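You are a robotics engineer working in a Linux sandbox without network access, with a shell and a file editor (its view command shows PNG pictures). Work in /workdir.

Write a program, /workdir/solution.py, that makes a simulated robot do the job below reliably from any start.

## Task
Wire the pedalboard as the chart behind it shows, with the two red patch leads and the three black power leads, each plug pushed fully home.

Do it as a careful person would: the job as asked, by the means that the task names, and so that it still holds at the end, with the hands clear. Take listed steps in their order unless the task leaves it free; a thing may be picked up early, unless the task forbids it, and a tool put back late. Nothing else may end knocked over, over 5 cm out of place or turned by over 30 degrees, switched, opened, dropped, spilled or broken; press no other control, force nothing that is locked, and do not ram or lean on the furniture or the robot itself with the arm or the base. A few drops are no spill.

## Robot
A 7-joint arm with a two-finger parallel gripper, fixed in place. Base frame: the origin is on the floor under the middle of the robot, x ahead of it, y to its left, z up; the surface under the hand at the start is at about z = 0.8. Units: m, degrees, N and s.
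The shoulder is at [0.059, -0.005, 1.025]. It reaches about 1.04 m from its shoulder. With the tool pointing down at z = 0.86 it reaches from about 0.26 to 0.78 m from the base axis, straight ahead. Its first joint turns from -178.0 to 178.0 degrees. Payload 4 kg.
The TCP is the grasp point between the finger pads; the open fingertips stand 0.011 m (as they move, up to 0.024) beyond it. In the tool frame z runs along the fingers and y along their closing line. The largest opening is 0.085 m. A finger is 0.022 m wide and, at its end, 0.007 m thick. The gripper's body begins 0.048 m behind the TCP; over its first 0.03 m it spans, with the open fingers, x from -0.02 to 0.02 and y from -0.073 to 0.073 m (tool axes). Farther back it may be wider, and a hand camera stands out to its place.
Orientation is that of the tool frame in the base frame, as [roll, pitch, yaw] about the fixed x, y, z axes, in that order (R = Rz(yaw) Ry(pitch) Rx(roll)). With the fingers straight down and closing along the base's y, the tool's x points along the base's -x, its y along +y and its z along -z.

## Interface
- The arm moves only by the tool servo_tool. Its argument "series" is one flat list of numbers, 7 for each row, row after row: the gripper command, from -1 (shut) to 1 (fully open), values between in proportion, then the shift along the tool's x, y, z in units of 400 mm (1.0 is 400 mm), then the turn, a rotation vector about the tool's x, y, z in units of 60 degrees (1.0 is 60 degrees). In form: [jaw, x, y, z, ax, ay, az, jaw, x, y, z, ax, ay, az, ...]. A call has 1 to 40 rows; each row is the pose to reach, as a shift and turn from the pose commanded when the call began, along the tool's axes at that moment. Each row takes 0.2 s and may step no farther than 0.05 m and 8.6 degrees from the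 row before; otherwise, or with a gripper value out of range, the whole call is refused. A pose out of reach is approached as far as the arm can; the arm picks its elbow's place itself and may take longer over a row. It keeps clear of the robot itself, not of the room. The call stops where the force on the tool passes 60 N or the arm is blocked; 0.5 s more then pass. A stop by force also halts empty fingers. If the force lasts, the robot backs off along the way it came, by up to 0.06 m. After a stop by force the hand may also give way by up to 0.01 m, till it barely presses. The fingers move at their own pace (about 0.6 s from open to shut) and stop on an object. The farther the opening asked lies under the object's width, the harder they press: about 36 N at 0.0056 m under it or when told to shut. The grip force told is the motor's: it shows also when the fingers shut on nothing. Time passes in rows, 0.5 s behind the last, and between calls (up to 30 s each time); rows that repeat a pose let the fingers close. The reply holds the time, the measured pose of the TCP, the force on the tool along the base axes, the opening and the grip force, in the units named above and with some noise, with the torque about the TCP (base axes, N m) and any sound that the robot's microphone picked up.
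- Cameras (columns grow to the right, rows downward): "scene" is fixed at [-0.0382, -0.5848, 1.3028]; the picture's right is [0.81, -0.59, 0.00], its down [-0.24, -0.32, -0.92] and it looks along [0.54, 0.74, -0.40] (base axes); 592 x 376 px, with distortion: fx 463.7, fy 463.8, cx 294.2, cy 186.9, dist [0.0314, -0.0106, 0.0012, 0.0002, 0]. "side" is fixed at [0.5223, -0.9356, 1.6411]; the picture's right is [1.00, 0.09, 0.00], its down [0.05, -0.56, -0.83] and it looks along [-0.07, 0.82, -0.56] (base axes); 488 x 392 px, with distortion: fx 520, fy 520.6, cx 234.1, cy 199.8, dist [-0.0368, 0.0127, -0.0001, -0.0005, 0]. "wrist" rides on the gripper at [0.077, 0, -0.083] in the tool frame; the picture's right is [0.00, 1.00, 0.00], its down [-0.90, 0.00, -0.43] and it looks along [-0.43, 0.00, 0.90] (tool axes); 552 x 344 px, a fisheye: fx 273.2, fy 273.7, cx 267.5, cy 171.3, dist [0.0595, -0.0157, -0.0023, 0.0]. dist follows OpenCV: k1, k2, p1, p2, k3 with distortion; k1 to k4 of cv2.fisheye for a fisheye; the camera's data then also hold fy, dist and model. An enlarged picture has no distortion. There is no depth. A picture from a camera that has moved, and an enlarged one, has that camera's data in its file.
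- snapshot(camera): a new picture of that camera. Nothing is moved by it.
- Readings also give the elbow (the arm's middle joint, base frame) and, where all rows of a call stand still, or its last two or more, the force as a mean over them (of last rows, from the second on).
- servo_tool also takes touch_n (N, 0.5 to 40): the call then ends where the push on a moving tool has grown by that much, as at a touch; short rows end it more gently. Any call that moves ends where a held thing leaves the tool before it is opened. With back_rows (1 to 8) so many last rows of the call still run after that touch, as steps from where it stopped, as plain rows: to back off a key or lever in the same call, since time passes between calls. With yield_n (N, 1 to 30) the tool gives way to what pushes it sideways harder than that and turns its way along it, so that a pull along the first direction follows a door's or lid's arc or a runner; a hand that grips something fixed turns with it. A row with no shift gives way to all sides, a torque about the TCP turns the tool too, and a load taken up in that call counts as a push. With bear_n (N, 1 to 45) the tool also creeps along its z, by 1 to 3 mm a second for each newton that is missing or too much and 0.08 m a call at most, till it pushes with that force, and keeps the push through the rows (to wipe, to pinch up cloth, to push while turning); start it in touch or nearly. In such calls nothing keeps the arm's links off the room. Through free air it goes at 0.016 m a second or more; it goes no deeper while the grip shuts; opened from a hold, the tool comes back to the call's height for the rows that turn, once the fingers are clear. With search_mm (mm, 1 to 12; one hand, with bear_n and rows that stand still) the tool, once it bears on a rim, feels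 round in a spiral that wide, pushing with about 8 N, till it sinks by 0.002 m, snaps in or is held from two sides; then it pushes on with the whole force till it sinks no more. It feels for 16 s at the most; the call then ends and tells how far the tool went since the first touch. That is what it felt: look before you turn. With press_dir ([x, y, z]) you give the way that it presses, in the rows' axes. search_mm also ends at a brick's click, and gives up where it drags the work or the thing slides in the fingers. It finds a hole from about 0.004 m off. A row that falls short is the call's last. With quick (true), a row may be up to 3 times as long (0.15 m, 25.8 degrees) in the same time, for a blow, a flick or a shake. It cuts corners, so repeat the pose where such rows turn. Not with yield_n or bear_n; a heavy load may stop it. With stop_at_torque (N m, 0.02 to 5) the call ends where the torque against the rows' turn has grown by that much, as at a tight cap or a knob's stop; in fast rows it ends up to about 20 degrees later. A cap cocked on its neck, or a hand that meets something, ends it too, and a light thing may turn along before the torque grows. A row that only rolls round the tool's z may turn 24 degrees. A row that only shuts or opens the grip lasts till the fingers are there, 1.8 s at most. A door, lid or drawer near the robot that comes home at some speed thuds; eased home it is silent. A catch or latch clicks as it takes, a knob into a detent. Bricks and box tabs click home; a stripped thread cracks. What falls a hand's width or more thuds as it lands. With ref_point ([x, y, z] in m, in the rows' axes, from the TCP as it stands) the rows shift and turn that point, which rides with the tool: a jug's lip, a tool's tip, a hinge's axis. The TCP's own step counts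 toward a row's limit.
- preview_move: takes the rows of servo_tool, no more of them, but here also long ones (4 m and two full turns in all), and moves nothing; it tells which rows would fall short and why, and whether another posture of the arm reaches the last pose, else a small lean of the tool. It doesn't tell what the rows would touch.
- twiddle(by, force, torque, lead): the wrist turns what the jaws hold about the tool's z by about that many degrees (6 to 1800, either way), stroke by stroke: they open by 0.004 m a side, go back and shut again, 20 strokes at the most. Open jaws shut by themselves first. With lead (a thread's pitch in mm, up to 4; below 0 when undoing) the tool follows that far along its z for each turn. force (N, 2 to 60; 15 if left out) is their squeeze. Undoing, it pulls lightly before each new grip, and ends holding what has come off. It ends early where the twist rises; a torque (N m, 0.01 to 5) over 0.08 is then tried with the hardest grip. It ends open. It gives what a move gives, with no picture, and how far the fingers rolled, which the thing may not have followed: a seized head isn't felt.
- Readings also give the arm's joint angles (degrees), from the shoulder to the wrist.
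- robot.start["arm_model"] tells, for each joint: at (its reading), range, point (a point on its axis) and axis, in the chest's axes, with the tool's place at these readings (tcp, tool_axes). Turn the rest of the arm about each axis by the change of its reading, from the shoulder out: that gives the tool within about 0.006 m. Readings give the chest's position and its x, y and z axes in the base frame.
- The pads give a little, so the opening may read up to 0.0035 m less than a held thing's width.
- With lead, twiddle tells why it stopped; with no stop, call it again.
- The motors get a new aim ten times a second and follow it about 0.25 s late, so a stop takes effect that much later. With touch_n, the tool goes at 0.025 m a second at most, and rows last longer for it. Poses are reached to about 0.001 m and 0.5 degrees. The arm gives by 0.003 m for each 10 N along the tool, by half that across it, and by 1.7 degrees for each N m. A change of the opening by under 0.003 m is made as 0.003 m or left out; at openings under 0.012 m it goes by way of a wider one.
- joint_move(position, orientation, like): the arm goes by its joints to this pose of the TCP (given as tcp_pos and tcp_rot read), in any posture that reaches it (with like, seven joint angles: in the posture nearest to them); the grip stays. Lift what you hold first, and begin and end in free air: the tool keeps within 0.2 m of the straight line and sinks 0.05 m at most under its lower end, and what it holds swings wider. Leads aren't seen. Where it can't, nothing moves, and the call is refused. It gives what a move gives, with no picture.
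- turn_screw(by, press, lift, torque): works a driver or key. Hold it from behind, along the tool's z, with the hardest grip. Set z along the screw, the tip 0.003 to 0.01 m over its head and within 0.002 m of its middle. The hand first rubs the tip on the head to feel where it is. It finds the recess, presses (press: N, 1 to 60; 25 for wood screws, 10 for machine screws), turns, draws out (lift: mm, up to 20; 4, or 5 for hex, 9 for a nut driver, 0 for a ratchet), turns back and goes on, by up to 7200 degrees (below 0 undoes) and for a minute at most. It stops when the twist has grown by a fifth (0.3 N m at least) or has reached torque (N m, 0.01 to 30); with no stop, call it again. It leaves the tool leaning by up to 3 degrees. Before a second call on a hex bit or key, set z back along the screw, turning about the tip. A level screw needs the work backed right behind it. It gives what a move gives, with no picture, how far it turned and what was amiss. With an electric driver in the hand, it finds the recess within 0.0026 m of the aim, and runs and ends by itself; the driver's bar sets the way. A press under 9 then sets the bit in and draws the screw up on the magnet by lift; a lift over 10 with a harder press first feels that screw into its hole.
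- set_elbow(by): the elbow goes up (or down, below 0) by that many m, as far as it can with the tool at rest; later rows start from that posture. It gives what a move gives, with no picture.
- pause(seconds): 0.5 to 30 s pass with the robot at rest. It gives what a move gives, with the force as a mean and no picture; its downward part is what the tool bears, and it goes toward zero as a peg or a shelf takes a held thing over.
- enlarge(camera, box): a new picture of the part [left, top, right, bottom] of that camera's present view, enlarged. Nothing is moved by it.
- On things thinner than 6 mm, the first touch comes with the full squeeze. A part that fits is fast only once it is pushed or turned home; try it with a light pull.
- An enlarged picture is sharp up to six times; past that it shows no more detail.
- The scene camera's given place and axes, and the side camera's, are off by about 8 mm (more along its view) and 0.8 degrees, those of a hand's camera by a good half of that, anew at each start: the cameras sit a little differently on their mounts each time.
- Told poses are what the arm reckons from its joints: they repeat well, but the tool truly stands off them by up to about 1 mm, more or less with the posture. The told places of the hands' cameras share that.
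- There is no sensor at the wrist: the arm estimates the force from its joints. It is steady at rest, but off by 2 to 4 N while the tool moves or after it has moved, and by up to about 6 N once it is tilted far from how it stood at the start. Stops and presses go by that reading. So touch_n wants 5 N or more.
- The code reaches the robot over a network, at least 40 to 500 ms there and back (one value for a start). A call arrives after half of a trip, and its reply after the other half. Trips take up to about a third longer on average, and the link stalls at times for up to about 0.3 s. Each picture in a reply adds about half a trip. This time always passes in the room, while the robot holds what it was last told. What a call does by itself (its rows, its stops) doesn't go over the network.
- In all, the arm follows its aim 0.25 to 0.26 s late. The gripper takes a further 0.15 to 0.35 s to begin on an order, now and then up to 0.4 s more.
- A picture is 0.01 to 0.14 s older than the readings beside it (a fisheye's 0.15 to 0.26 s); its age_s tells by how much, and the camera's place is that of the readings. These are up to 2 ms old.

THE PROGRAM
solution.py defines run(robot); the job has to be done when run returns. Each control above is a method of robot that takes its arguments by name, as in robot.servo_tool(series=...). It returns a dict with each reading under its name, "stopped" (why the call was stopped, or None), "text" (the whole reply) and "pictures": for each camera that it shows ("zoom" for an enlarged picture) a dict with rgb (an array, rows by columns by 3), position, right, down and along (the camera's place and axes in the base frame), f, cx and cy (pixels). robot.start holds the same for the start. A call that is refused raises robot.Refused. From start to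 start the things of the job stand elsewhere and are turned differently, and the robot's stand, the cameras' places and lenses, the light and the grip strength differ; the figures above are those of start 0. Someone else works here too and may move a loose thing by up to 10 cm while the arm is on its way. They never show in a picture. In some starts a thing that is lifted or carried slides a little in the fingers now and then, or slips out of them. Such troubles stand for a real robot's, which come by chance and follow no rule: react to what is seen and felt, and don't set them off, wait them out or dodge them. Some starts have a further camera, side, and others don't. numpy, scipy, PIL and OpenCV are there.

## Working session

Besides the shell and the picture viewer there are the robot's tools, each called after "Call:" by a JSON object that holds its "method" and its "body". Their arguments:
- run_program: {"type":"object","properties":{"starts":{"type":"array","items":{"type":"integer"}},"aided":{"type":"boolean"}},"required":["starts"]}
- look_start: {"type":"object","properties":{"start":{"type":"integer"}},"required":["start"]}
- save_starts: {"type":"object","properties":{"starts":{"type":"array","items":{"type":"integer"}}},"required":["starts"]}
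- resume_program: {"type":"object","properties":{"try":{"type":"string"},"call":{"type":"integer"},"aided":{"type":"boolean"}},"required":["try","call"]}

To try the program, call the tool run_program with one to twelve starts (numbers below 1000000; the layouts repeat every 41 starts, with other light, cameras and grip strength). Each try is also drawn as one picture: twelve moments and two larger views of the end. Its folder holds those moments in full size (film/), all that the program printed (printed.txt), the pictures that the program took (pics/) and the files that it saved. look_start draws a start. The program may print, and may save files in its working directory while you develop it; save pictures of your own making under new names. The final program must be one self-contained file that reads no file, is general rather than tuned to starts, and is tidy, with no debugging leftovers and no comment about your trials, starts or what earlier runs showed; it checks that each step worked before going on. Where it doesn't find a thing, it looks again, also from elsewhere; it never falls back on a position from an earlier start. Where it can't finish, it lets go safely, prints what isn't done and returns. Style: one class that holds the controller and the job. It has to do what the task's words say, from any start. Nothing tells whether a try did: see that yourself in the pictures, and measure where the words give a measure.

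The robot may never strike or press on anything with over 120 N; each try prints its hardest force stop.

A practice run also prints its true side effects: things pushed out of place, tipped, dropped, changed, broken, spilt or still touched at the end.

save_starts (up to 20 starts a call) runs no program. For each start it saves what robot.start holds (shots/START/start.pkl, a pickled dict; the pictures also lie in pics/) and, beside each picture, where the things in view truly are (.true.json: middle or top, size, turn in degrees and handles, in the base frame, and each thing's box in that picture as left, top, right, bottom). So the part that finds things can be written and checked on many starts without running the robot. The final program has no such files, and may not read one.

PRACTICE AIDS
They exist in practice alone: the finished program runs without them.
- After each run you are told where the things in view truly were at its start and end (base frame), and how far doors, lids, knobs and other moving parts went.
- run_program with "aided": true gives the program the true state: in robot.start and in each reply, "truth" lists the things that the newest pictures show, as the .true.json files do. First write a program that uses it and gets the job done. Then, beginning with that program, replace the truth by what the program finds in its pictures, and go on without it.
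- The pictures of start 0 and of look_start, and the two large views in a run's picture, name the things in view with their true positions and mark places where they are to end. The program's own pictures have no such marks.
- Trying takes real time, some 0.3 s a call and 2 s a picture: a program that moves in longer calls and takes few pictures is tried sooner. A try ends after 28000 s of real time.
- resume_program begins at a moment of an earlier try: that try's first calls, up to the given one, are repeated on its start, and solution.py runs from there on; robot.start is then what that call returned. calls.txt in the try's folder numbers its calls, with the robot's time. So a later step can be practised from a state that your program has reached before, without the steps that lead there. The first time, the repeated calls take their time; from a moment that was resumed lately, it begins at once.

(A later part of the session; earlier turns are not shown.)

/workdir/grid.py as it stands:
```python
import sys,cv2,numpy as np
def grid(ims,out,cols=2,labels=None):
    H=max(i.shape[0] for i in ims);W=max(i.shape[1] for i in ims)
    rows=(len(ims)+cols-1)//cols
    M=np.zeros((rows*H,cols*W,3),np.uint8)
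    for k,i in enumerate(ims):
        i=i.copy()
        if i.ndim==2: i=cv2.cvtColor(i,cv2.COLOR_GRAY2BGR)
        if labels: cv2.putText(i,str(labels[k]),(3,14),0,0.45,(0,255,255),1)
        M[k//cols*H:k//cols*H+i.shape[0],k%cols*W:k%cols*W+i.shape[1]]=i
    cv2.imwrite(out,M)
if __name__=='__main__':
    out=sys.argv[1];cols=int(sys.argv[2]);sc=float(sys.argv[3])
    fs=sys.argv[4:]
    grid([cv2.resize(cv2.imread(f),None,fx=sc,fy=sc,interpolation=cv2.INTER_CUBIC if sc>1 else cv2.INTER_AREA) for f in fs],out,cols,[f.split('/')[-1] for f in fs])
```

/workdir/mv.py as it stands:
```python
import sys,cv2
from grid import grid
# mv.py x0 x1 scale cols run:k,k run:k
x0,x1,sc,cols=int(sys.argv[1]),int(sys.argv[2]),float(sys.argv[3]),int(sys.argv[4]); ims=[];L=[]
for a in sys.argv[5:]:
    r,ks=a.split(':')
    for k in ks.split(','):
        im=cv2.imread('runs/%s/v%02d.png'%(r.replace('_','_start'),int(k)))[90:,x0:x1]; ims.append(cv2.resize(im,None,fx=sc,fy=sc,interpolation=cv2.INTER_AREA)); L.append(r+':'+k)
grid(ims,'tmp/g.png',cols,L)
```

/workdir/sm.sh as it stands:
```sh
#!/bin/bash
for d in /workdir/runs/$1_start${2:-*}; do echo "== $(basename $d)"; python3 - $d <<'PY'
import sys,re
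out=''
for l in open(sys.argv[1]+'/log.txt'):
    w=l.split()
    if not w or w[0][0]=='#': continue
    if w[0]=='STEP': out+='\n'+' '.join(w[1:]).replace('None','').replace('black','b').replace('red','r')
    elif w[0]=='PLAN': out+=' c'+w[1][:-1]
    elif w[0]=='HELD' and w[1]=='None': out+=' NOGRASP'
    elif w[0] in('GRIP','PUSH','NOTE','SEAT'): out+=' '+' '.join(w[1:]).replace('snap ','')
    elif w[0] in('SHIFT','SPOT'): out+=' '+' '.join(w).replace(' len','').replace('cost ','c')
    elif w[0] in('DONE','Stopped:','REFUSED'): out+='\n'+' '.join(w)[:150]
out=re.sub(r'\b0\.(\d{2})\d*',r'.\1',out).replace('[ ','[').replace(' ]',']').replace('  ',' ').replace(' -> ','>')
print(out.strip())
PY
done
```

Call:
{"method": "run_program", "body": {"starts": [4,6,8,10,12,13], "aided": true}}

```text
start 4: the program ran to its end; ended at 760 s after 356 calls; force stops 0; side effects: none; picture: runs/023_start4/film.png
truly, at the start (base frame, m): red patch lead middle [0.318, 0.492, 0.803]; patch plug middle [0.366, 0.383, 0.807], turned 136.0 degrees; patch plug middle [0.405, 0.411, 0.807], turned -155.0 degrees; red patch lead middle [0.584, 0.3, 0.803]; patch plug middle [0.465, 0.296, 0.807], turned -117.0 degrees; patch plug middle [0.473, 0.344, 0.807], turned -125.0 degrees; black power lead middle [0.168, 0.487, 0.802]; power plug middle [0.257, 0.419, 0.805], turned -132.0 degrees; power plug middle [0.277, 0.462, 0.805], turned 87.0 degrees; black power lead middle [0.361, 0.252, 0.802]; power plug middle [0.29, 0.338, 0.805], turned 150.0 degrees; power plug middle [0.333, 0.36, 0.805], turned 38.0 degrees; black power lead middle [0.568, 0.127, 0.802]; power plug middle [0.477, 0.192, 0.805], turned -147.0 degrees; power plug middle [0.513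, 0.224, 0.805], turned 64.0 degrees
truly, at the end (base frame, m): red patch lead middle [0.328, 0.499, 0.878]; patch plug middle [0.412, 0.499, 0.849], turned -44.0 degrees; patch plug middle [0.367, 0.542, 0.849], turned -144.0 degrees; red patch lead middle [0.467, 0.309, 0.827]; patch plug middle [0.458, 0.456, 0.849], turned -42.0 degrees; patch plug middle [0.612, 0.309, 0.849], turned 114.0 degrees; black power lead middle [0.359, 0.414, 0.83]; power plug middle [0.504, 0.401, 0.849], turned -44.0 degrees; power plug middle [0.34, 0.558, 0.849], turned 36.0 degrees; black power lead middle [0.41, 0.349, 0.825]; power plug middle [0.43, 0.472, 0.849], turned -41.0 degrees; power plug middle [0.53, 0.377, 0.849], turned -26.0 degrees; black power lead middle [0.521, 0.241, 0.826]; power plug middle [0.555, 0.353, 0.849], turned -40.0 degrees; power plug middle [0.629, 0.283, 0.849], turned -7.0 degrees; pedalboard middle [0.534, 0.473, 0.845], turned -44.0 degrees

start 6: the program ran to its end; ended at 1017 s after 503 calls; force stops 0; side effects: none; picture: runs/023_start6/film.png
truly, at the start (base frame, m): red patch lead middle [0.208, 0.617, 0.803]; patch plug middle [0.256, 0.507, 0.807], turned 135.0 degrees; patch plug middle [0.295, 0.535, 0.807], turned -155.0 degrees; red patch lead middle [0.473, 0.302, 0.804]; patch plug middle [0.379, 0.376, 0.807], turned -95.0 degrees; patch plug middle [0.416, 0.408, 0.807], turned -143.0 degrees; black power lead middle [0.108, 0.652, 0.802]; power plug middle [0.12, 0.541, 0.805], turned -173.0 degrees; power plug middle [0.166, 0.556, 0.805], turned 140.0 degrees; black power lead middle [0.387, 0.366, 0.802]; power plug middle [0.281, 0.404, 0.805], turned -135.0 degrees; power plug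 middle [0.307, 0.445, 0.805], turned 71.0 degrees; black power lead middle [0.497, 0.175, 0.802]; power plug middle [0.393, 0.213, 0.805], turned -132.0 degrees; power plug middle [0.419, 0.254, 0.805], turned 79.0 degrees; pedalboard middle [0.47, 0.495, 0.845], turned -45.0 degrees
truly, at the end (base frame, m): red patch lead middle [0.292, 0.465, 0.831]; patch plug middle [0.363, 0.538, 0.849], turned -28.0 degrees; patch plug middle [0.318, 0.582, 0.849], turned 135.0 degrees; red patch lead middle [0.412, 0.348, 0.826]; patch plug middle [0.407, 0.494, 0.849], turned 127.0 degrees; patch plug middle [0.557, 0.344, 0.849], turned 132.0 degrees; black power lead middle [0.309, 0.453, 0.827]; power plug middle [0.452, 0.439, 0.849], turned -54.0 degrees; power plug middle [0.291, 0.599, 0.849], turned 150.0 degrees; black power lead middle [0.363, 0.399, 0.827]; power plug middle [0.38, 0.511, 0.849], turned 131.0 degrees; power plug middle [0.477, 0.414, 0.849], turned 155.0 degrees; black power lead middle [0.465, 0.278, 0.826]; power plug middle [0.502, 0.389, 0.849], turned -42.0 degrees; power plug middle [0.574, 0.317, 0.849], turned -40.0 degrees; pedalboard middle [0.484, 0.509, 0.845], turned -45.0 degrees

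start 8: the program ran to its end; ended at 996 s after 454 calls; force stops 0; side effects: power lead a on the floor; power lead b on the floor; picture: runs/023_start8/film.png
truly, at the start (base frame, m): red patch lead middle [0.149, 0.579, 0.803]; patch plug middle [0.21, 0.474, 0.807], turned -169.0 degrees; patch plug middle [0.241, 0.51, 0.807], turned -138.0 degrees; red patch lead middle [0.466, 0.268, 0.803]; patch plug middle [0.359, 0.324, 0.807], turned -136.0 degrees; patch plug middle [0.39, 0.358, 0.807], turned -145.0 degrees; black power lead middle [0.067, 0.614, 0.802]; power plug middle [0.09, 0.505, 0.805], turned 173.0 degrees; power plug middle [0.134, 0.525, 0.805], turned -177.0 degrees; black power lead middle [0.384, 0.259, 0.802]; power plug middle [0.282, 0.286, 0.805], turned -125.0 degrees; power plug middle [0.294, 0.334, 0.805], turned 63.0 degrees; black power lead middle [0.463, 0.168, 0.803]; power plug middle [0.351, 0.213, 0.805], turned -133.0 degrees; power plug middle [0.407, 0.26, 0.806], turned -78.0 degrees; pedalboard middle [0.431, 0.481, 0.845], turned -47.0 degrees
truly, at the end (base frame, m): red patch lead middle [0.199, 0.469, 0.825]; patch plug middle [0.311, 0.514, 0.849], turned 139.0 degrees; patch plug middle [0.268, 0.559, 0.849], turned 137.0 degrees; red patch lead middle [0.352, 0.323, 0.83]; patch plug middle [0.354, 0.468, 0.849], turned 131.0 degrees; patch plug middle [0.499, 0.313, 0.849], turned 131.0 degrees; black power lead middle [0.229, 0.337, 0.81]; power plug middle [0.189, 0.249, 0.678], turned -27.0 degrees; power plug middle [0.327, 0.484, 0.849], turned -31.0 degrees; black power lead middle [0.254, 0.43, 0.83]; power plug middle [0.242, 0.577, 0.849], turned -43.0 degrees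; power plug middle [0.397, 0.412, 0.849], turned 90.0 degrees; black power lead middle [0.369, -0.001, 0.002]; power plug middle [0.232, 0.029, 0.006], turned -111.0 degrees; power plug middle [0.386, 0.125, 0.006], turned 55.0 degrees; pedalboard middle [0.431, 0.481, 0.845], turned -47.0 degrees

start 10: the program ran to its end; ended at 922 s after 438 calls; force stops 0; side effects: none; picture: runs/023_start10/film.png
truly, at the start (base frame, m): red patch lead middle [0.32, 0.444, 0.803]; patch plug middle [0.394, 0.351, 0.807], turned 53.0 degrees; patch plug middle [0.425, 0.387, 0.807], turned -141.0 degrees; red patch lead middle [0.576, 0.244, 0.803]; patch plug middle [0.465, 0.287, 0.807], turned -140.0 degrees; patch plug middle [0.491, 0.327, 0.807], turned -149.0 degrees; black power lead middle [0.134, 0.551, 0.802]; power plug middle [0.179, 0.448, 0.805], turned 109.0 degrees; power plug middle [0.218, 0.477, 0.805], turned -152.0 degrees; black power lead middle [0.384, 0.323, 0.805]; power plug middle [0.295, 0.378, 0.805], turned -128.0 degrees; power plug middle [0.344, 0.434, 0.805], turned 32.0 degrees; black power lead middle [0.56, 0.077, 0.802]; power plug middle [0.489, 0.163, 0.805], turned -164.0 degrees; power plug middle [0.531, 0.185, 0.805], turned 40.0 degrees
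truly, at the end (base frame, m): red patch lead middle [0.314, 0.415, 0.829]; patch plug middle [0.415, 0.478, 0.849], turned -43.0 degrees; patch plug middle [0.368, 0.52, 0.849], turned -69.0 degrees; red patch lead middle [0.475, 0.29, 0.829]; patch plug middle [0.462, 0.437, 0.849], turned -39.0 degrees; patch plug middle [0.62, 0.295, 0.849], turned 119.0 degrees; black power lead middle [0.267, 0.373, 0.807]; power plug middle [0.274, 0.243, 0.707], turned -29.0 degrees; power plug middle [0.34, 0.535, 0.849], turned -156.0 degrees; black power lead middle [0.39, 0.307, 0.804]; power plug middle [0.297, 0.363, 0.806], turned -125.0 degrees; power plug middle [0.351, 0.418, 0.806], turned 43.0 degrees; black power lead middle [0.555, 0.031, 0.801]; power plug middle [0.502, 0.142, 0.806], turned 19.0 degrees; power plug middle [0.572, 0.133, 0.806], turned 15.0 degrees; pedalboard middle [0.538, 0.456, 0.845], turned -42.0 degrees

start 12: the program ran to its end; ended at 737 s after 376 calls; force stops 0; side effects: none; picture: runs/023_start12/film.png
truly, at the start (base frame, m): red patch lead middle [0.216, 0.576, 0.803]; patch plug middle [0.288, 0.481, 0.807], turned 148.0 degrees; patch plug middle [0.32, 0.517, 0.807], turned -142.0 degrees; red patch lead middle [0.502, 0.318, 0.804]; patch plug middle [0.389, 0.358, 0.807], turned -120.0 degrees; patch plug middle [0.414, 0.399, 0.807], turned -122.0 degrees; black power lead middle [0.113, 0.586, 0.802]; power plug middle [0.164, 0.486, 0.805], turned -151.0 degrees; power plug middle [0.201, 0.516, 0.805], turned 135.0 degrees; black power lead middle [0.355, 0.321, 0.802]; power plug middle [0.259, 0.378, 0.805], turned -144.0 degrees; power plug middle [0.292, 0.413, 0.805], turned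 60.0 degrees; black power lead middle [0.534, 0.236, 0.802]; power plug middle [0.442, 0.297, 0.805], turned -144.0 degrees; power plug middle [0.475, 0.332, 0.805], turned 63.0 degrees
truly, at the end (base frame, m): red patch lead middle [0.208, 0.541, 0.826]; patch plug middle [0.312, 0.595, 0.849], turned 135.0 degrees; patch plug middle [0.27, 0.642, 0.849], turned 134.0 degrees; red patch lead middle [0.347, 0.402, 0.831]; patch plug middle [0.353, 0.548, 0.849], turned 130.0 degrees; patch plug middle [0.494, 0.389, 0.849], turned 129.0 degrees; black power lead middle [0.253, 0.516, 0.825]; power plug middle [0.395, 0.49, 0.849], turned -53.0 degrees; power plug middle [0.245, 0.66, 0.849], turned 165.0 degrees; black power lead middle [0.296, 0.447, 0.826]; power plug middle [0.327, 0.567, 0.849], turned -45.0 degrees; power plug middle [0.418, 0.464, 0.849], turned -14.0 degrees; black power lead middle [0.398, 0.332, 0.822]; power plug middle [0.442, 0.438, 0.849], turned -44.0 degrees; power plug middle [0.51, 0.361, 0.849], turned 123.0 degrees; pedalboard middle [0.431, 0.558, 0.845], turned -48.0 degrees

start 13: the program ran to its end; ended at 927 s after 437 calls; force stops 0; side effects: none; picture: runs/023_start13/film.png
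truly, at the start (base frame, m): red patch lead middle [0.154, 0.576, 0.803]; patch plug middle [0.207, 0.47, 0.807], turned 136.0 degrees; patch plug middle [0.245, 0.499, 0.807], turned -154.0 degrees; red patch lead middle [0.437, 0.272, 0.804]; patch plug middle [0.341, 0.344, 0.807], turned 43.0 degrees; patch plug middle [0.378, 0.374, 0.807], turned 43.0 degrees; black power lead middle [0.029, 0.661, 0.802]; power plug middle [0.051, 0.551, 0.805], turned -173.0 degrees; power plug middle [0.095, 0.57, 0.805], turned -163.0 degrees; black power lead middle [0.228, 0.325, 0.802]; power plug middle [0.138, 0.391, 0.805], turned -149.0 degrees; power plug middle [0.175, 0.423, 0.805], turned 54.0 degrees; black power lead middle [0.487, 0.22, 0.803]; power plug middle [0.376, 0.221, 0.805], turned -126.0 degrees; power plug middle [0.386, 0.268, 0.806], turned -18.0 degrees
truly, at the end (base frame, m): red patch lead middle [0.174, 0.47, 0.826]; patch plug middle [0.269, 0.536, 0.849], turned -42.0 degrees; patch plug middle [0.222, 0.579, 0.849], turned 141.0 degrees; red patch lead middle [0.323, 0.353, 0.826]; patch plug middle [0.315, 0.495, 0.849], turned -39.0 degrees; patch plug middle [0.472, 0.352, 0.849], turned 124.0 degrees; black power lead middle [0.215, 0.45, 0.834]; power plug middle [0.363, 0.441, 0.849], turned -42.0 degrees; power plug middle [0.194, 0.594, 0.849], turned -66.0 degrees; black power lead middle [0.254, 0.41, 0.828]; power plug middle [0.287, 0.51, 0.849], turned -34.0 degrees; power plug middle [0.388, 0.418, 0.849], turned 94.0 degrees; black power lead middle [0.431, 0.341, 0.843]; power plug middle [0.415, 0.394, 0.849], turned -42.0 degrees; power plug middle [0.491, 0.325, 0.849], turned 136.0 degrees; pedalboard middle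 [0.391, 0.513, 0.845], turned -42.0 degrees
```

```bash
cd /workdir && ./sm.sh 023
```

```text
== 023_start10
1 r [-.06 .05] -90>2 -.01 c0.0 F16 d29.0 >30.1
2 r [-.17 .00] -67>3 c0.5 g(0.3,-3.3,4) ERR(1.7,-2.9,4|1) F19 d34.4 >36.1 located [0.8 2.4 -0.4]
3 r [-.06 -.06] 98>9 .01 c0.4 g(3.0,0.5,-0) F16 d29.6 >29.5
4 r [-.14 -.01] 61>5 c1.6 SPOT [-0.1 .02] 55 SHIFT .04 c0.40 [-.17 -.08]
5 r [-0.1 .01] 60>5 c0.5 F19 d29.8 >29.8
6 b [-.14 -.17] 70>10 c2.8 SPOT [-.14 -.21] 70 SHIFT .01 c0.13 [-.15 -.20]
7 b [-.14 -.21] 68>10 c2.2 SPOT [-.16 -.24] 68 SHIFT .01 c0.10 [-.15 -.24]
8 b [-.13 .25] -101>1 c0.0 F13 d8.8 >10.2
9 b [-.26 -.00] -88>6 nomeasure
10 b [-.25 .03] -73>6 nomeasure SPOT [-.19 .08] -84 SHIFT .19 c3.35 [-.20 .21]
11 b [-.26 .03] -66>6 nomeasure SPOT [-.19 .08] -84 SHIFT .17 c3.29 [-.23 .22] guess [-.25 0.1]
12 b [-.25 .09] -94>6 nomeasure SPOT [-.19 .08] -84 SHIFT .13 c1.90 [-.20 .23]
13 b [-.26 .03] -76>6 nomeasure SPOT [-.19 .08] -84 SHIFT .19 c4.09 [-.21 .22]
14 b [-.26 .03] -67>6 nomeasure SPOT [-.19 .08] -84 SHIFT .20 c4.35 [-.21 .23] guess [-.25 0.1]
15 b [-.25 .09] -92>6 nomeasure SPOT [-.19 .08] -84 SHIFT .16 c2.53 [-.18 .24]
16 b [-.26 .03] -77>6 nomeasure SPOT [-.19 .08] -84 SHIFT .19 c4.93 [-.21 .22]
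17 b [-.26 .03] -68>6 nomeasure SPOT [-.08 -.05] -59 SHIFT .18 c4.84 [-.23 .22]
18 b [-.26 -.00] -88>6 nomeasure SPOT [-.08 -.06] -59 SHIFT .17 c3.17 [-.23 .18]
Stopped: a plug could not be found, taken or pushed home.
DONE 5 438
== 023_start12
1 b [-.13 .12] -92>1 c0.0 F13 d9.8 >9.9
2 b [-.18 .10] -84>6 c0.0 F13 d9.8 >9.9
3 r [-.09 .04] -83>3 .28 c0.0 F19 d29.9 >29.9
4 r [-.12 .14] -2>2 c1.1 SPOT [-.12 .27] 58 SHIFT .01 c0.11 [-.16 .14]
5 r [-.11 .27] 60>2 c0.0 F19 d30.2 >30.8
6 b [-.13 -.01] 96>7 c0.1 F13 d8.8 >10.0
7 b [-.19 .03] 87>4 c0.2 F10 d10.4 >10.4
8 r [-.09 -.13] 109>5 -.13 c0.7 F19 d30.8 >30.8
9 r [-.13 -.10] -64>9 c0.0 F16 d30.6 >30.6
10 b [-.05 -.19] 94>10 c0.3 F16 d9.9 >9.9
11 b [-.05 -.12] 25>8 c0.0 F13 d9.2 >9.2
DONE 10 376
== 023_start13
1 r [-.05 -.09] 85>9 .01 c0.2 F16 d30.4 >30.4
2 r [-.12 -.00] 49>5 c0.0 F19 d29.6 >29.6
3 b [-.15 .09] 83>7 c0.0 F16 d9.5 >9.6
4 b [-.19 .10] 89>4 c0.0 F16 d9.3 >9.4
5 r [-.04 .10] -100>2 -.01 c0.8 F16 d29.6 >29.7
6 r [-.12 .04] -68>3 c1.9 SPOT [-.19 -.06] -87 SHIFT .01 c0.10 [-.13 .07]
7 r [-.13 -.03] -75>3 c1.7 SPOT [-.08 -.03] -52 SHIFT .03 c0.32 [-.14 .03]
8 r [-.10 -.01] -68>3 c1.0 g(1.7,-2.6,3) ERR(1.8,-0.5,3|2) F16 d30.9 >30.8
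9 b [-.06 -.13] 100>10 c0.3 F13 d9.2 >9.3
10 b [-.18 -.17] -164>8 SPOT [-.19 -.08] 84 SHIFT .01 c0.33 [-.15 -.16]
11 b [-.20 -.09] 145>8 c0.0 F13 d9.6 >9.7
12 b [-.09 .25] -114>1 c0.0 F13 d9.4 >9.5
13 b [-.19 .11] -90>6 c1.5 SPOT [-.19 .06] -85 SHIFT .03 c0.30 [-.19 .17]
14 b [-.18 .06] -84>6 c0.0 F13 d10.3 >10.4
DONE 10 437
== 023_start4
1 r [-.06 .06] -101>2 -.01 c0.2 F16 d30.5 >30.5
2 r [-.15 -.01] -72>3 c0.0 ERR(-1.7,-0.1,2|2) F16 d29.9 >29.9
3 r [-.06 -.05] 124>9 .01 c0.4 F16 d30.8 >30.8
4 r [-.14 -.01] 72>5 c0.0 F16 d29.8 >30.5
5 b [-.15 .06] 71>7 c0.0 F13 d9.7 >9.8
6 b [-.20 .08] 88>4 c0.0 ERR(-1.6,0.1,0|0) F16 d9.7 >9.8
7 b [-.13 -.15] 86>10 c0.2 ERR(-1.5,0.1,1|1) F16 d10.3 >10.4
8 b [-.18 -.10] 83>8 c0.1 F13 d9.9 >9.9
9 b [-.12 .19] -71>1 c0.0 ERR(-1.8,-0.4,0|0) F16 d9.7 >9.6
10 b [-.15 .09] -73>6 c0.0 F16 d10.1 >10.1
DONE 10 356
== 023_start6
1 r [-.08 -.03] 85>5 -.13 c0.1 F25 d31.1 >31.1
2 r [-.12 -.10] -63>9 c0.0 F16 d29.3 >29.4
3 b [-.08 .07] 103>7 c0.0 F16 d9.9 >9.9
4 b [-.15 .10] 96>4 c0.0 F13 d8.1 >9.7
5 b [-.14 -.13] 103>10 c0.0 g(-0.4,-7.5,16) ERR(2.5,1.5,16|0) search FAIL d24.5 moved [7.4 2.7 1.7] located [0.4 1.4 0.2]
6 b [-.21 -.09] 92>8 c0.0 F13 d8.6 >8.7
7 r [-.08 .17] -102>3 .28 c0.1 F19 d31.5 >34.9 located [1.3 3.2 -0.6]
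8 r [-.14 .24] 70>2 c0.2 NOGRASP SPOT [-.19 .29] 86 SHIFT .01 c0.10 [-.15 .20]
9 r [-.17 .28] 90>2 c3.8 SPOT [-.19 .27] 85 SHIFT .01 c0.11 [-.17 .24]
10 r [-.18 .27] 90>2 c0.0 F19 d31.4 >36.6 moved [2.6 2.8 -0.5] located [-0.6 0.9 -0.4]
11 b [-.12 .25] -115>1 c0.0 F16 d10.6 >14.0 located [1.5 2.1 -0.6]
12 b [-.24 .16] -116>6 c2.0 SPOT [-.19 .06] -84 SHIFT .04 c0.40 [-.21 .23]
13 b [-.18 .06] -85>6 c0.0 F16 d10.3 >10.3 10:5.4 RESEAT 10 F16 d11.9 >13.9 located [1.4 1.2 0.4]
DONE 10 503
== 023_start8
1 r [-.10 .15] -84>3 .28 c0.0 F16 d31.2 >31.1
2 r [-.13 .24] 76>2 c4.0 SPOT [-.19 .30] 86 SHIFT .01 c0.19 [-.14 .20]
3 r [-.18 0.3] 98>2 c0.0 F16 d30.4 >30.4
4 b [-.14 -.01] 105>6 c0.4 F13 d10.0 >10.3
5 b [-.20 -.01] 114>1 c0.0 F13 d10.4 >10.4
6 r [-.09 -.07] 101>5 -.13 c0.3 F16 d30.5 >30.6
7 r [-.14 -.11] -72>9 c0.0 F16 d30.9 >30.9
8 b [-.12 .23] -106>4 c0.0 F13 d10.1 >10.1 guess [.01 .23]
9 b [.00 .23] 13>7 nomeasure
10 b [-.25 -.01] -92>7 nomeasure SPOT [-.19 -.04] -84 SHIFT .11 c1.25 [-.22 .08] guess [.01 .24]
11 b [.01 .24] 16>7 nomeasure SPOT [-.08 .24] 48 SHIFT .12 c1.23 [-.10 .16]
12 b [-.25 .02] -88>7 nomeasure SPOT [-.19 -.04] -84 SHIFT .07 c0.81 [-.21 .09]
13 b [-.25 -.01] -90>7 nomeasure SPOT [-.19 -.04] -84 SHIFT .06 c0.75 [-.21 .04]
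14 b [-.26 .03] -173>7 nomeasure SPOT [-.19 -.04] -84 SHIFT .04 c0.48 [-.21 .06]
15 b [-.24 .00] -145>7 SPOT [-.19 -.04] -84 SHIFT .02 c0.25 [-.21 .03]
16 b [-.25 -.01] -92>7 nomeasure SPOT [-.19 -.04] -84 SHIFT .04 c0.85 [-.21 .01]
17 b [-.25 -.03] -85>7 nomeasure SPOT [-.19 -.04] -84 SHIFT .09 c0.95 [-.20 .05]
18 b [-.24 .00] -148>7 SPOT [-.19 -.04] -84 SHIFT .04 c0.56 [-.20 .04]
Stopped: a plug could not be found, taken or pushed home.
DONE 7 454
```

```bash
cd /workdir && python3 mv.py 0 1150 0.4 3 023_8:1,4,5,6,8,10 023_10:6,7,8,9,10,11
```

```text
(no output)
```

View /workdir/tmp/g.png

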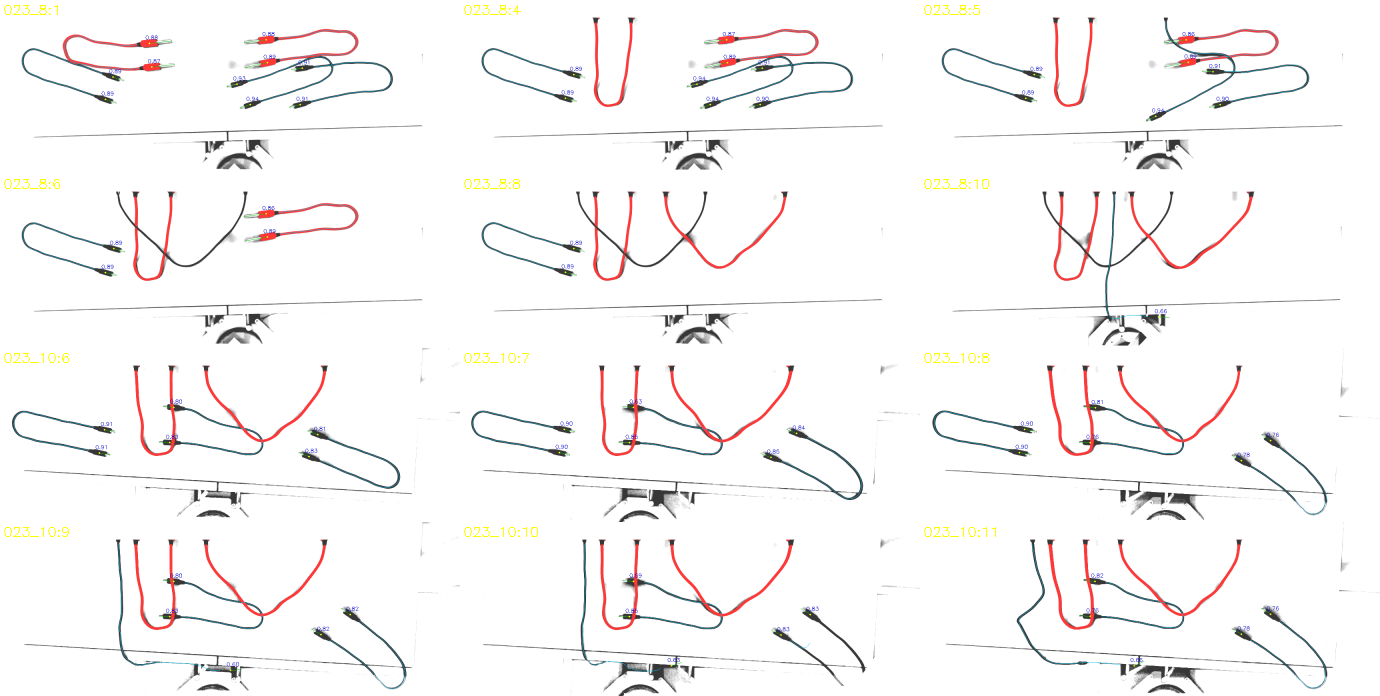

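```bash
cd /workdir && wc -l src/*.py && cat src/00_head.py src/10_motion.py src/20_camera.py
```

```text
   83 src/00_head.py
  135 src/10_motion.py
   82 src/20_camera.py
  143 src/30_board.py
   55 src/40_chart.py
  274 src/50_leads.py
  160 src/60_grasp.py
   91 src/65_shift.py
   75 src/67_inhand.py
  145 src/70_insert.py
  197 src/80_job.py
    4 src/tail.py
 1444 total
"""Wires a pedalboard as the chart behind it shows.

Lengths are in metres and angles in degrees. A pose is [x, y, z, heading, tilt, roll] in the base
frame: heading is the way a held plug points (the hand camera rides behind it), tilt swings the
fingers toward the heading and roll turns them about it. The board frame has its origin on the table
under the middle of the socket faces, x into the pedals and y to the left.
"""
from itertools import combinations, permutations, product
from types import SimpleNamespace

import cv2
import numpy as np
from scipy.optimize import least_squares
from scipy.spatial.transform import Rotation

FINGERS_DOWN = np.diag([-1.0, 1.0, -1.0])
UP = np.array([0.0, 0.0, 1.0])

# The pedalboard, from left to right.
SOCKET_NAMES = ['TUNER IN', 'TUNER 9V', 'TUNER OUT', 'DRIVE IN', 'DRIVE 9V', 'DRIVE OUT',
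                'POWER 1', 'POWER 2', 'POWER 3', 'ECHO IN', 'ECHO 9V', 'ECHO OUT']
SOCKET_Y = np.array([0.2302, 0.1995, 0.1688, 0.1057, 0.0750, 0.0443,
                     -0.0274, -0.0622, -0.0970, -0.1688, -0.1995, -0.2302])
SOCKET_COLOUR = ['red', 'black', 'red'] * 2 + ['black'] * 3 + ['red', 'black', 'red']
SOCKET_HEIGHT = 0.049
BOARD_HALF_LENGTH = 0.265
PEDALS_HALF_LENGTH = 0.252
BOARD_DEPTH = 0.12
TABLE_DEPTH = 0.235
TABLE_HALF_LENGTH = 0.375
WALL_X = 0.16

# The plugs: lengths from the tip backward, the diameters, and the rim of the matching socket.
PLUGS = {
    'red': SimpleNamespace(shaft=0.030, body=0.030, boot=0.010, width=0.014, boot_widths=(0.0084, 0.0060),
                           cable=0.005, rim=0.0037, grip=0.049, grip_shifts=(0, -0.002, 0.004), bow=0.17,
                           contrast=0.6),
    'black': SimpleNamespace(shaft=0.0095, body=0.0245, boot=0.010, width=0.011, boot_widths=(0.0084, 0.0060),
                             cable=0.0036, rim=0.0032, grip=0.028, grip_shifts=(0, -0.003, 0.003), bow=0.12,
                             contrast=0.25),
}

CABLE_LENGTH = 0.345
FULL_OPENING = 0.085
FINGER_REACH = 0.0242
FINGER_WIDTH = 0.022
ARM_REACH = 0.728
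WRIST_TO_TCP = 0.3095
TRAVEL_HEIGHT = 0.13
FAR_STANDOFF = 0.055
STANDOFF = 0.02
PULL_LIMIT = 9.0
MOST_TRIES = 10


class Unfinished(Exception):
    """The job can't be carried on."""


class PedalboardWiring:
    """The controller and the job."""

    def __init__(self, robot):
        self.robot = robot
        self.pose = np.zeros(6)
        self.snapped = False
        self.note(robot.start)
        self.aim = self.pose
        self.jaw = 1.0
        self.table = 0.8
        self.board = np.zeros(3)
        self.wrist = robot.start['pictures']['wrist']
        self.wrist_place = self.axes.T @ (np.array(self.wrist['position']) - self.pose[:3])
        self.wrist_axes = self.axes.T @ self.camera_axes(self.wrist)
        self.wrist_error = np.zeros(6)
        self.board_look = None
        self.board_in_doubt = False
        self.chart = []
        self.filled = {}
        self.remembered = []
        self.bad_spots = []
        self.reseated = []

    # ------------------------------------------------------------------ moving

    @staticmethod
    def rotation(pose):
        angles = [pose[3], -pose[4], pose[5]]
        return Rotation.from_euler('ZYX', angles, degrees=True).as_matrix() @ FINGERS_DOWN

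    @staticmethod
    def direction(heading):
        return np.array([np.cos(np.radians(heading)), np.sin(np.radians(heading)), 0.0])

    @staticmethod
    def wrap(angle, middle=0.0):
        return (angle - middle + 180.0) % 360.0 - 180.0 + middle

    def note(self, reply):
        """Takes the readings of a reply over."""
        self.reading = reply
        self.snapped |= 'snap' in str(reply.get('heard'))
        self.axes = Rotation.from_euler('xyz', reply['tcp_rot'], degrees=True).as_matrix()
        yaw, pitch, roll = Rotation.from_matrix(self.axes @ FINGERS_DOWN).as_euler('ZYX', degrees=True)
        self.pose = np.array([*reply['tcp_pos'], self.wrap(yaw, self.pose[3]), -pitch, roll])

    def servo(self, poses, **options):
        """One call of the servo, with a row for each pose."""
        series, axes = [], self.rotation(self.aim)
        for pose in poses:
            shift = axes.T @ (pose[:3] - self.aim[:3])
            turn = Rotation.from_matrix(axes.T @ self.rotation(pose)).as_rotvec(degrees=True)
            series += [self.jaw, *(shift / 0.4), *(turn / 60.0)]
        reply = self.robot.servo_tool(series=[float(value) for value in series], **options)
        self.pose[3] = (self.pose[3] + poses[-1][3]) / 2
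        self.note(reply)
        # The commanded pose isn't told. After a free move it lies between the one asked and the one reached.
        free = not reply['stopped'] and np.linalg.norm(self.pose[:3] - poses[-1][:3]) < 0.002
        self.aim = 0.6 * poses[-1] + 0.4 * self.pose if free else self.pose
        return reply

    def move(self, *waypoints, step=0.04, turn=7.5, **options):
        """Goes through the waypoints in straight lines and tells whether it arrived."""
        poses, last = [], self.aim
        for waypoint in waypoints:
            change = np.asarray(waypoint, float) - last
            count = max(1, int(np.ceil(max(np.linalg.norm(change[:3]) / step,
                                           np.linalg.norm(change[3:]) / turn))))
            poses += [last + change * (k + 1) / count for k in range(count)]
            last = poses[-1]
        poses += [last] * (1 if options else 4)
        while poses:
            count = 1
            while count < min(40, len(poses)) and abs(poses[count][3] - self.pose[3]) < 150:
                count += 1
            part, poses = poses[:count], poses[count:]
            reply = self.servo(part, **options)
            if reply['stopped'] or not self.is_at(part[-1]):
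                return False
        return True

    def is_at(self, pose):
        return (np.linalg.norm(self.pose[:3] - pose[:3]) < 0.006
                and np.abs(self.pose[3:] - pose[3:]).max() < 3.0)

    def set_opening(self, opening):
        """Sets the opening that the next move asks for."""
        self.jaw = float(np.clip(2 * opening / FULL_OPENING - 1, -1, 1))

    def tool_for(self, joints):
        """The tool's position and axes at the given joint angles."""
        model = self.robot.start['arm_model']
        turn, shift = np.eye(3), np.zeros(3)
        for axis, point, at, angle in zip(model['axis'], model['point'], model['at'], joints):
            step = Rotation.from_rotvec(np.multiply(axis, angle - at), degrees=True).as_matrix()
            shift = shift + turn @ (point - step @ point)
            turn = turn @ step
        position = turn @ model['tcp'] + shift + self.robot.start['chest position']
        return position, turn @ np.transpose(model['tool_axes'])

    def take_posture(self, joints, pose=None):
        """Goes by the joints to a posture, or to a pose in the posture nearest to it."""
        position, axes = self.tool_for(joints) if pose is None else (pose[:3], self.rotation(pose))
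        try:
            reply = self.robot.joint_move(
                position=[float(value) for value in position],
                orientation=Rotation.from_matrix(axes).as_euler('xyz', degrees=True).tolist(),
                like=[float(angle) for angle in joints])
        except self.robot.Refused:
            return False
        self.pose[3] = self.board[2]
        self.note(reply)
        self.aim = self.pose
        return not reply['stopped'] and np.linalg.norm(self.pose[:3] - position) < 0.02

    def bearing(self, point):
        """The way to a point as seen from the arm's first joint."""
        offset = point[:2] - self.shoulder()[:2]
        return np.degrees(np.arctan2(offset[1], offset[0]))

    def shoulder(self):
        points, chest = self.robot.start['arm_model']['point'], self.robot.start['chest position']
        return np.array([points[0][0], points[0][1], points[1][2]]) + chest

    def turn_wrist_over(self, bearing):
        """Folds the arm so that the wrist can turn over, which brings the camera behind the fingers."""
        joints = self.reading['joint angles']
        folded = [bearing, -18, 0, 126, 0, 20, np.clip(joints[6], -150, 150)]
        if not self.take_posture(folded):
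            self.take_posture(np.add(joints, folded) / 2)
            self.take_posture(folded)
        if not self.look_ahead(bearing):
            raise Unfinished('the wrist could not be turned over')

    def look_ahead(self, bearing):
        """Raises the hand so that its camera sees the table and the wall behind it."""
        return self.take_posture([bearing, -20, 0, 122, -165, -16, -14])

    def take_working_posture(self, pose):
        """Goes to a pose with the elbow on the right, where the hand can turn far both ways."""
        joints = [self.bearing(pose) - 48, 26, -72, 91, -155, -81, -26]
        if not self.take_posture(joints, pose):
            if not (self.take_posture(joints) and self.move(pose)):
                raise Unfinished('the arm could not take its working posture')

    def to_base(self, point, board=None):
        """Board coordinates to base coordinates."""
        x, y, heading = self.board if board is None else board
        turn = Rotation.from_euler('z', heading, degrees=True).as_matrix()
        return np.asarray(point, float) @ turn.T + [x, y, self.table]

    def to_board(self, point):
        turn = Rotation.from_euler('z', self.board[2], degrees=True).as_matrix()
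        return (np.asarray(point, float)[..., :3] - [*self.board[:2], self.table]) @ turn

    def board_pose(self, x, y, height, heading=0.0, tilt=0.0):
        return np.array([*self.to_base([x, y, height]), self.board[2] + heading, tilt, 0.0])

    # ------------------------------------------------------------------ cameras

    @staticmethod
    def camera_axes(picture):
        return np.column_stack([picture['right'], picture['down'], picture['along']])

    def corrected(self, picture, error):
        """The hand camera's picture with the error of its mount taken out."""
        told = picture.get('told', picture)
        axes = self.camera_axes(told)
        right, down, along = (axes @ Rotation.from_rotvec(error[3:]).as_matrix()).T
        return dict(told, told=told, position=told['position'] + axes @ error[:3],
                    right=right, down=down, along=along)

    def project(self, picture, points):
        """The pixels at which points appear."""
        local = (np.asarray(points, float) - picture['position']) @ self.camera_axes(picture)
        x, y, z = np.moveaxis(local, -1, 0)
        if picture.get('model') == 'fisheye':
            radius = np.hypot(x, y) + 1e-12
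            angle = np.arctan2(radius, z)
            scale = angle * np.polyval([*picture['dist'][::-1], 1], angle ** 2) / radius
            x, y = x * scale, y * scale
        else:
            x, y = x / np.maximum(z, 1e-3), y / np.maximum(z, 1e-3)
            if 'dist' in picture:
                k1, k2, p1, p2, k3 = picture['dist']
                r2 = np.minimum(x * x + y * y, 1.5)
                scale = np.polyval([k3, k2, k1, 1], r2)
                x, y = (x * scale + 2 * p1 * x * y + p2 * (r2 + 2 * x * x),
                        y * scale + 2 * p2 * x * y + p1 * (r2 + 2 * y * y))
        return np.stack([picture['f'] * x + picture['cx'],
                         picture.get('fy', picture['f']) * y + picture['cy']], -1)

    def rectify(self, picture, origin, across, down, columns, rows):
        """What a picture shows of a plane, and which part of that plane it covers."""
        grid = (origin + np.arange(columns)[None, :, None] * across
                + np.arange(rows)[:, None, None] * down)
        pixels = self.project(picture, grid).astype(np.float32)
        height, width = picture['rgb'].shape[:2]
        covered = ((pixels > 0.5) & (pixels < [width - 1.5, height - 1.5])).all(-1)
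        image = cv2.remap(picture['rgb'], pixels[..., 0], pixels[..., 1], cv2.INTER_LINEAR,
                          borderMode=cv2.BORDER_REPLICATE)
        return image, covered

    def snapshot(self):
        return self.corrected(self.robot.snapshot(camera='wrist')['pictures']['wrist'], self.wrist_error)

    def zoom(self, points, camera=None):
        """An enlarged picture that takes in the points, from the hand camera or a fixed one."""
        if camera is None:
            right, down, along = (self.axes @ self.wrist_axes).T
            view = self.corrected(dict(self.wrist, position=self.pose[:3] + self.axes @ self.wrist_place,
                                       right=right, down=down, along=along), self.wrist_error)
        else:
            view = self.robot.start['pictures'][camera]
        axes = self.camera_axes(view)
        local = (np.asarray(points, float) - view['position']) @ axes
        slopes = local[:, :2] / np.maximum(local[:, 2:], 0.01)
        middle, half = (slopes.min(0) + slopes.max(0)) / 2, np.ptp(slopes, axis=0).max() / 2
        # The box is squared up round its middle, so a flat one through the middle is enough.
        (left, row), (right, other_row) = self.project(view, view['position'] + np.array(
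            [[middle[0] - half, middle[1], 1], [middle[0] + half, middle[1], 1]]) @ axes.T)
        height, width = view['rgb'].shape[:2]
        left, row = np.clip(left, 0, width - 40), np.clip((row + other_row) / 2, 10, height - 10)
        box = [int(value) for value in (left, row - 10, np.clip(right, left + 40, width), row + 10)]
        picture = self.robot.enlarge(camera=camera or 'wrist', box=box)['pictures']['zoom']
        return picture if camera else self.corrected(picture, self.wrist_error)

    @staticmethod
    def white_balanced(image):
        """The image as floats, scaled so that its bright grey parts read one."""
        pixels = image.reshape(-1, 3)[::7].astype(np.float32) + 1
        value = pixels.mean(1)
        grey = (value >= np.percentile(value, 55)) & (np.ptp(pixels, axis=1) < 0.45 * value)
        return image.astype(np.float32) / np.median(pixels[grey] if grey.any() else pixels, axis=0)

    @staticmethod
    def disc(diameter):
        size = max(1, int(round(diameter)) | 1)
        return cv2.getStructuringElement(cv2.MORPH_ELLIPSE, (size, size))
```

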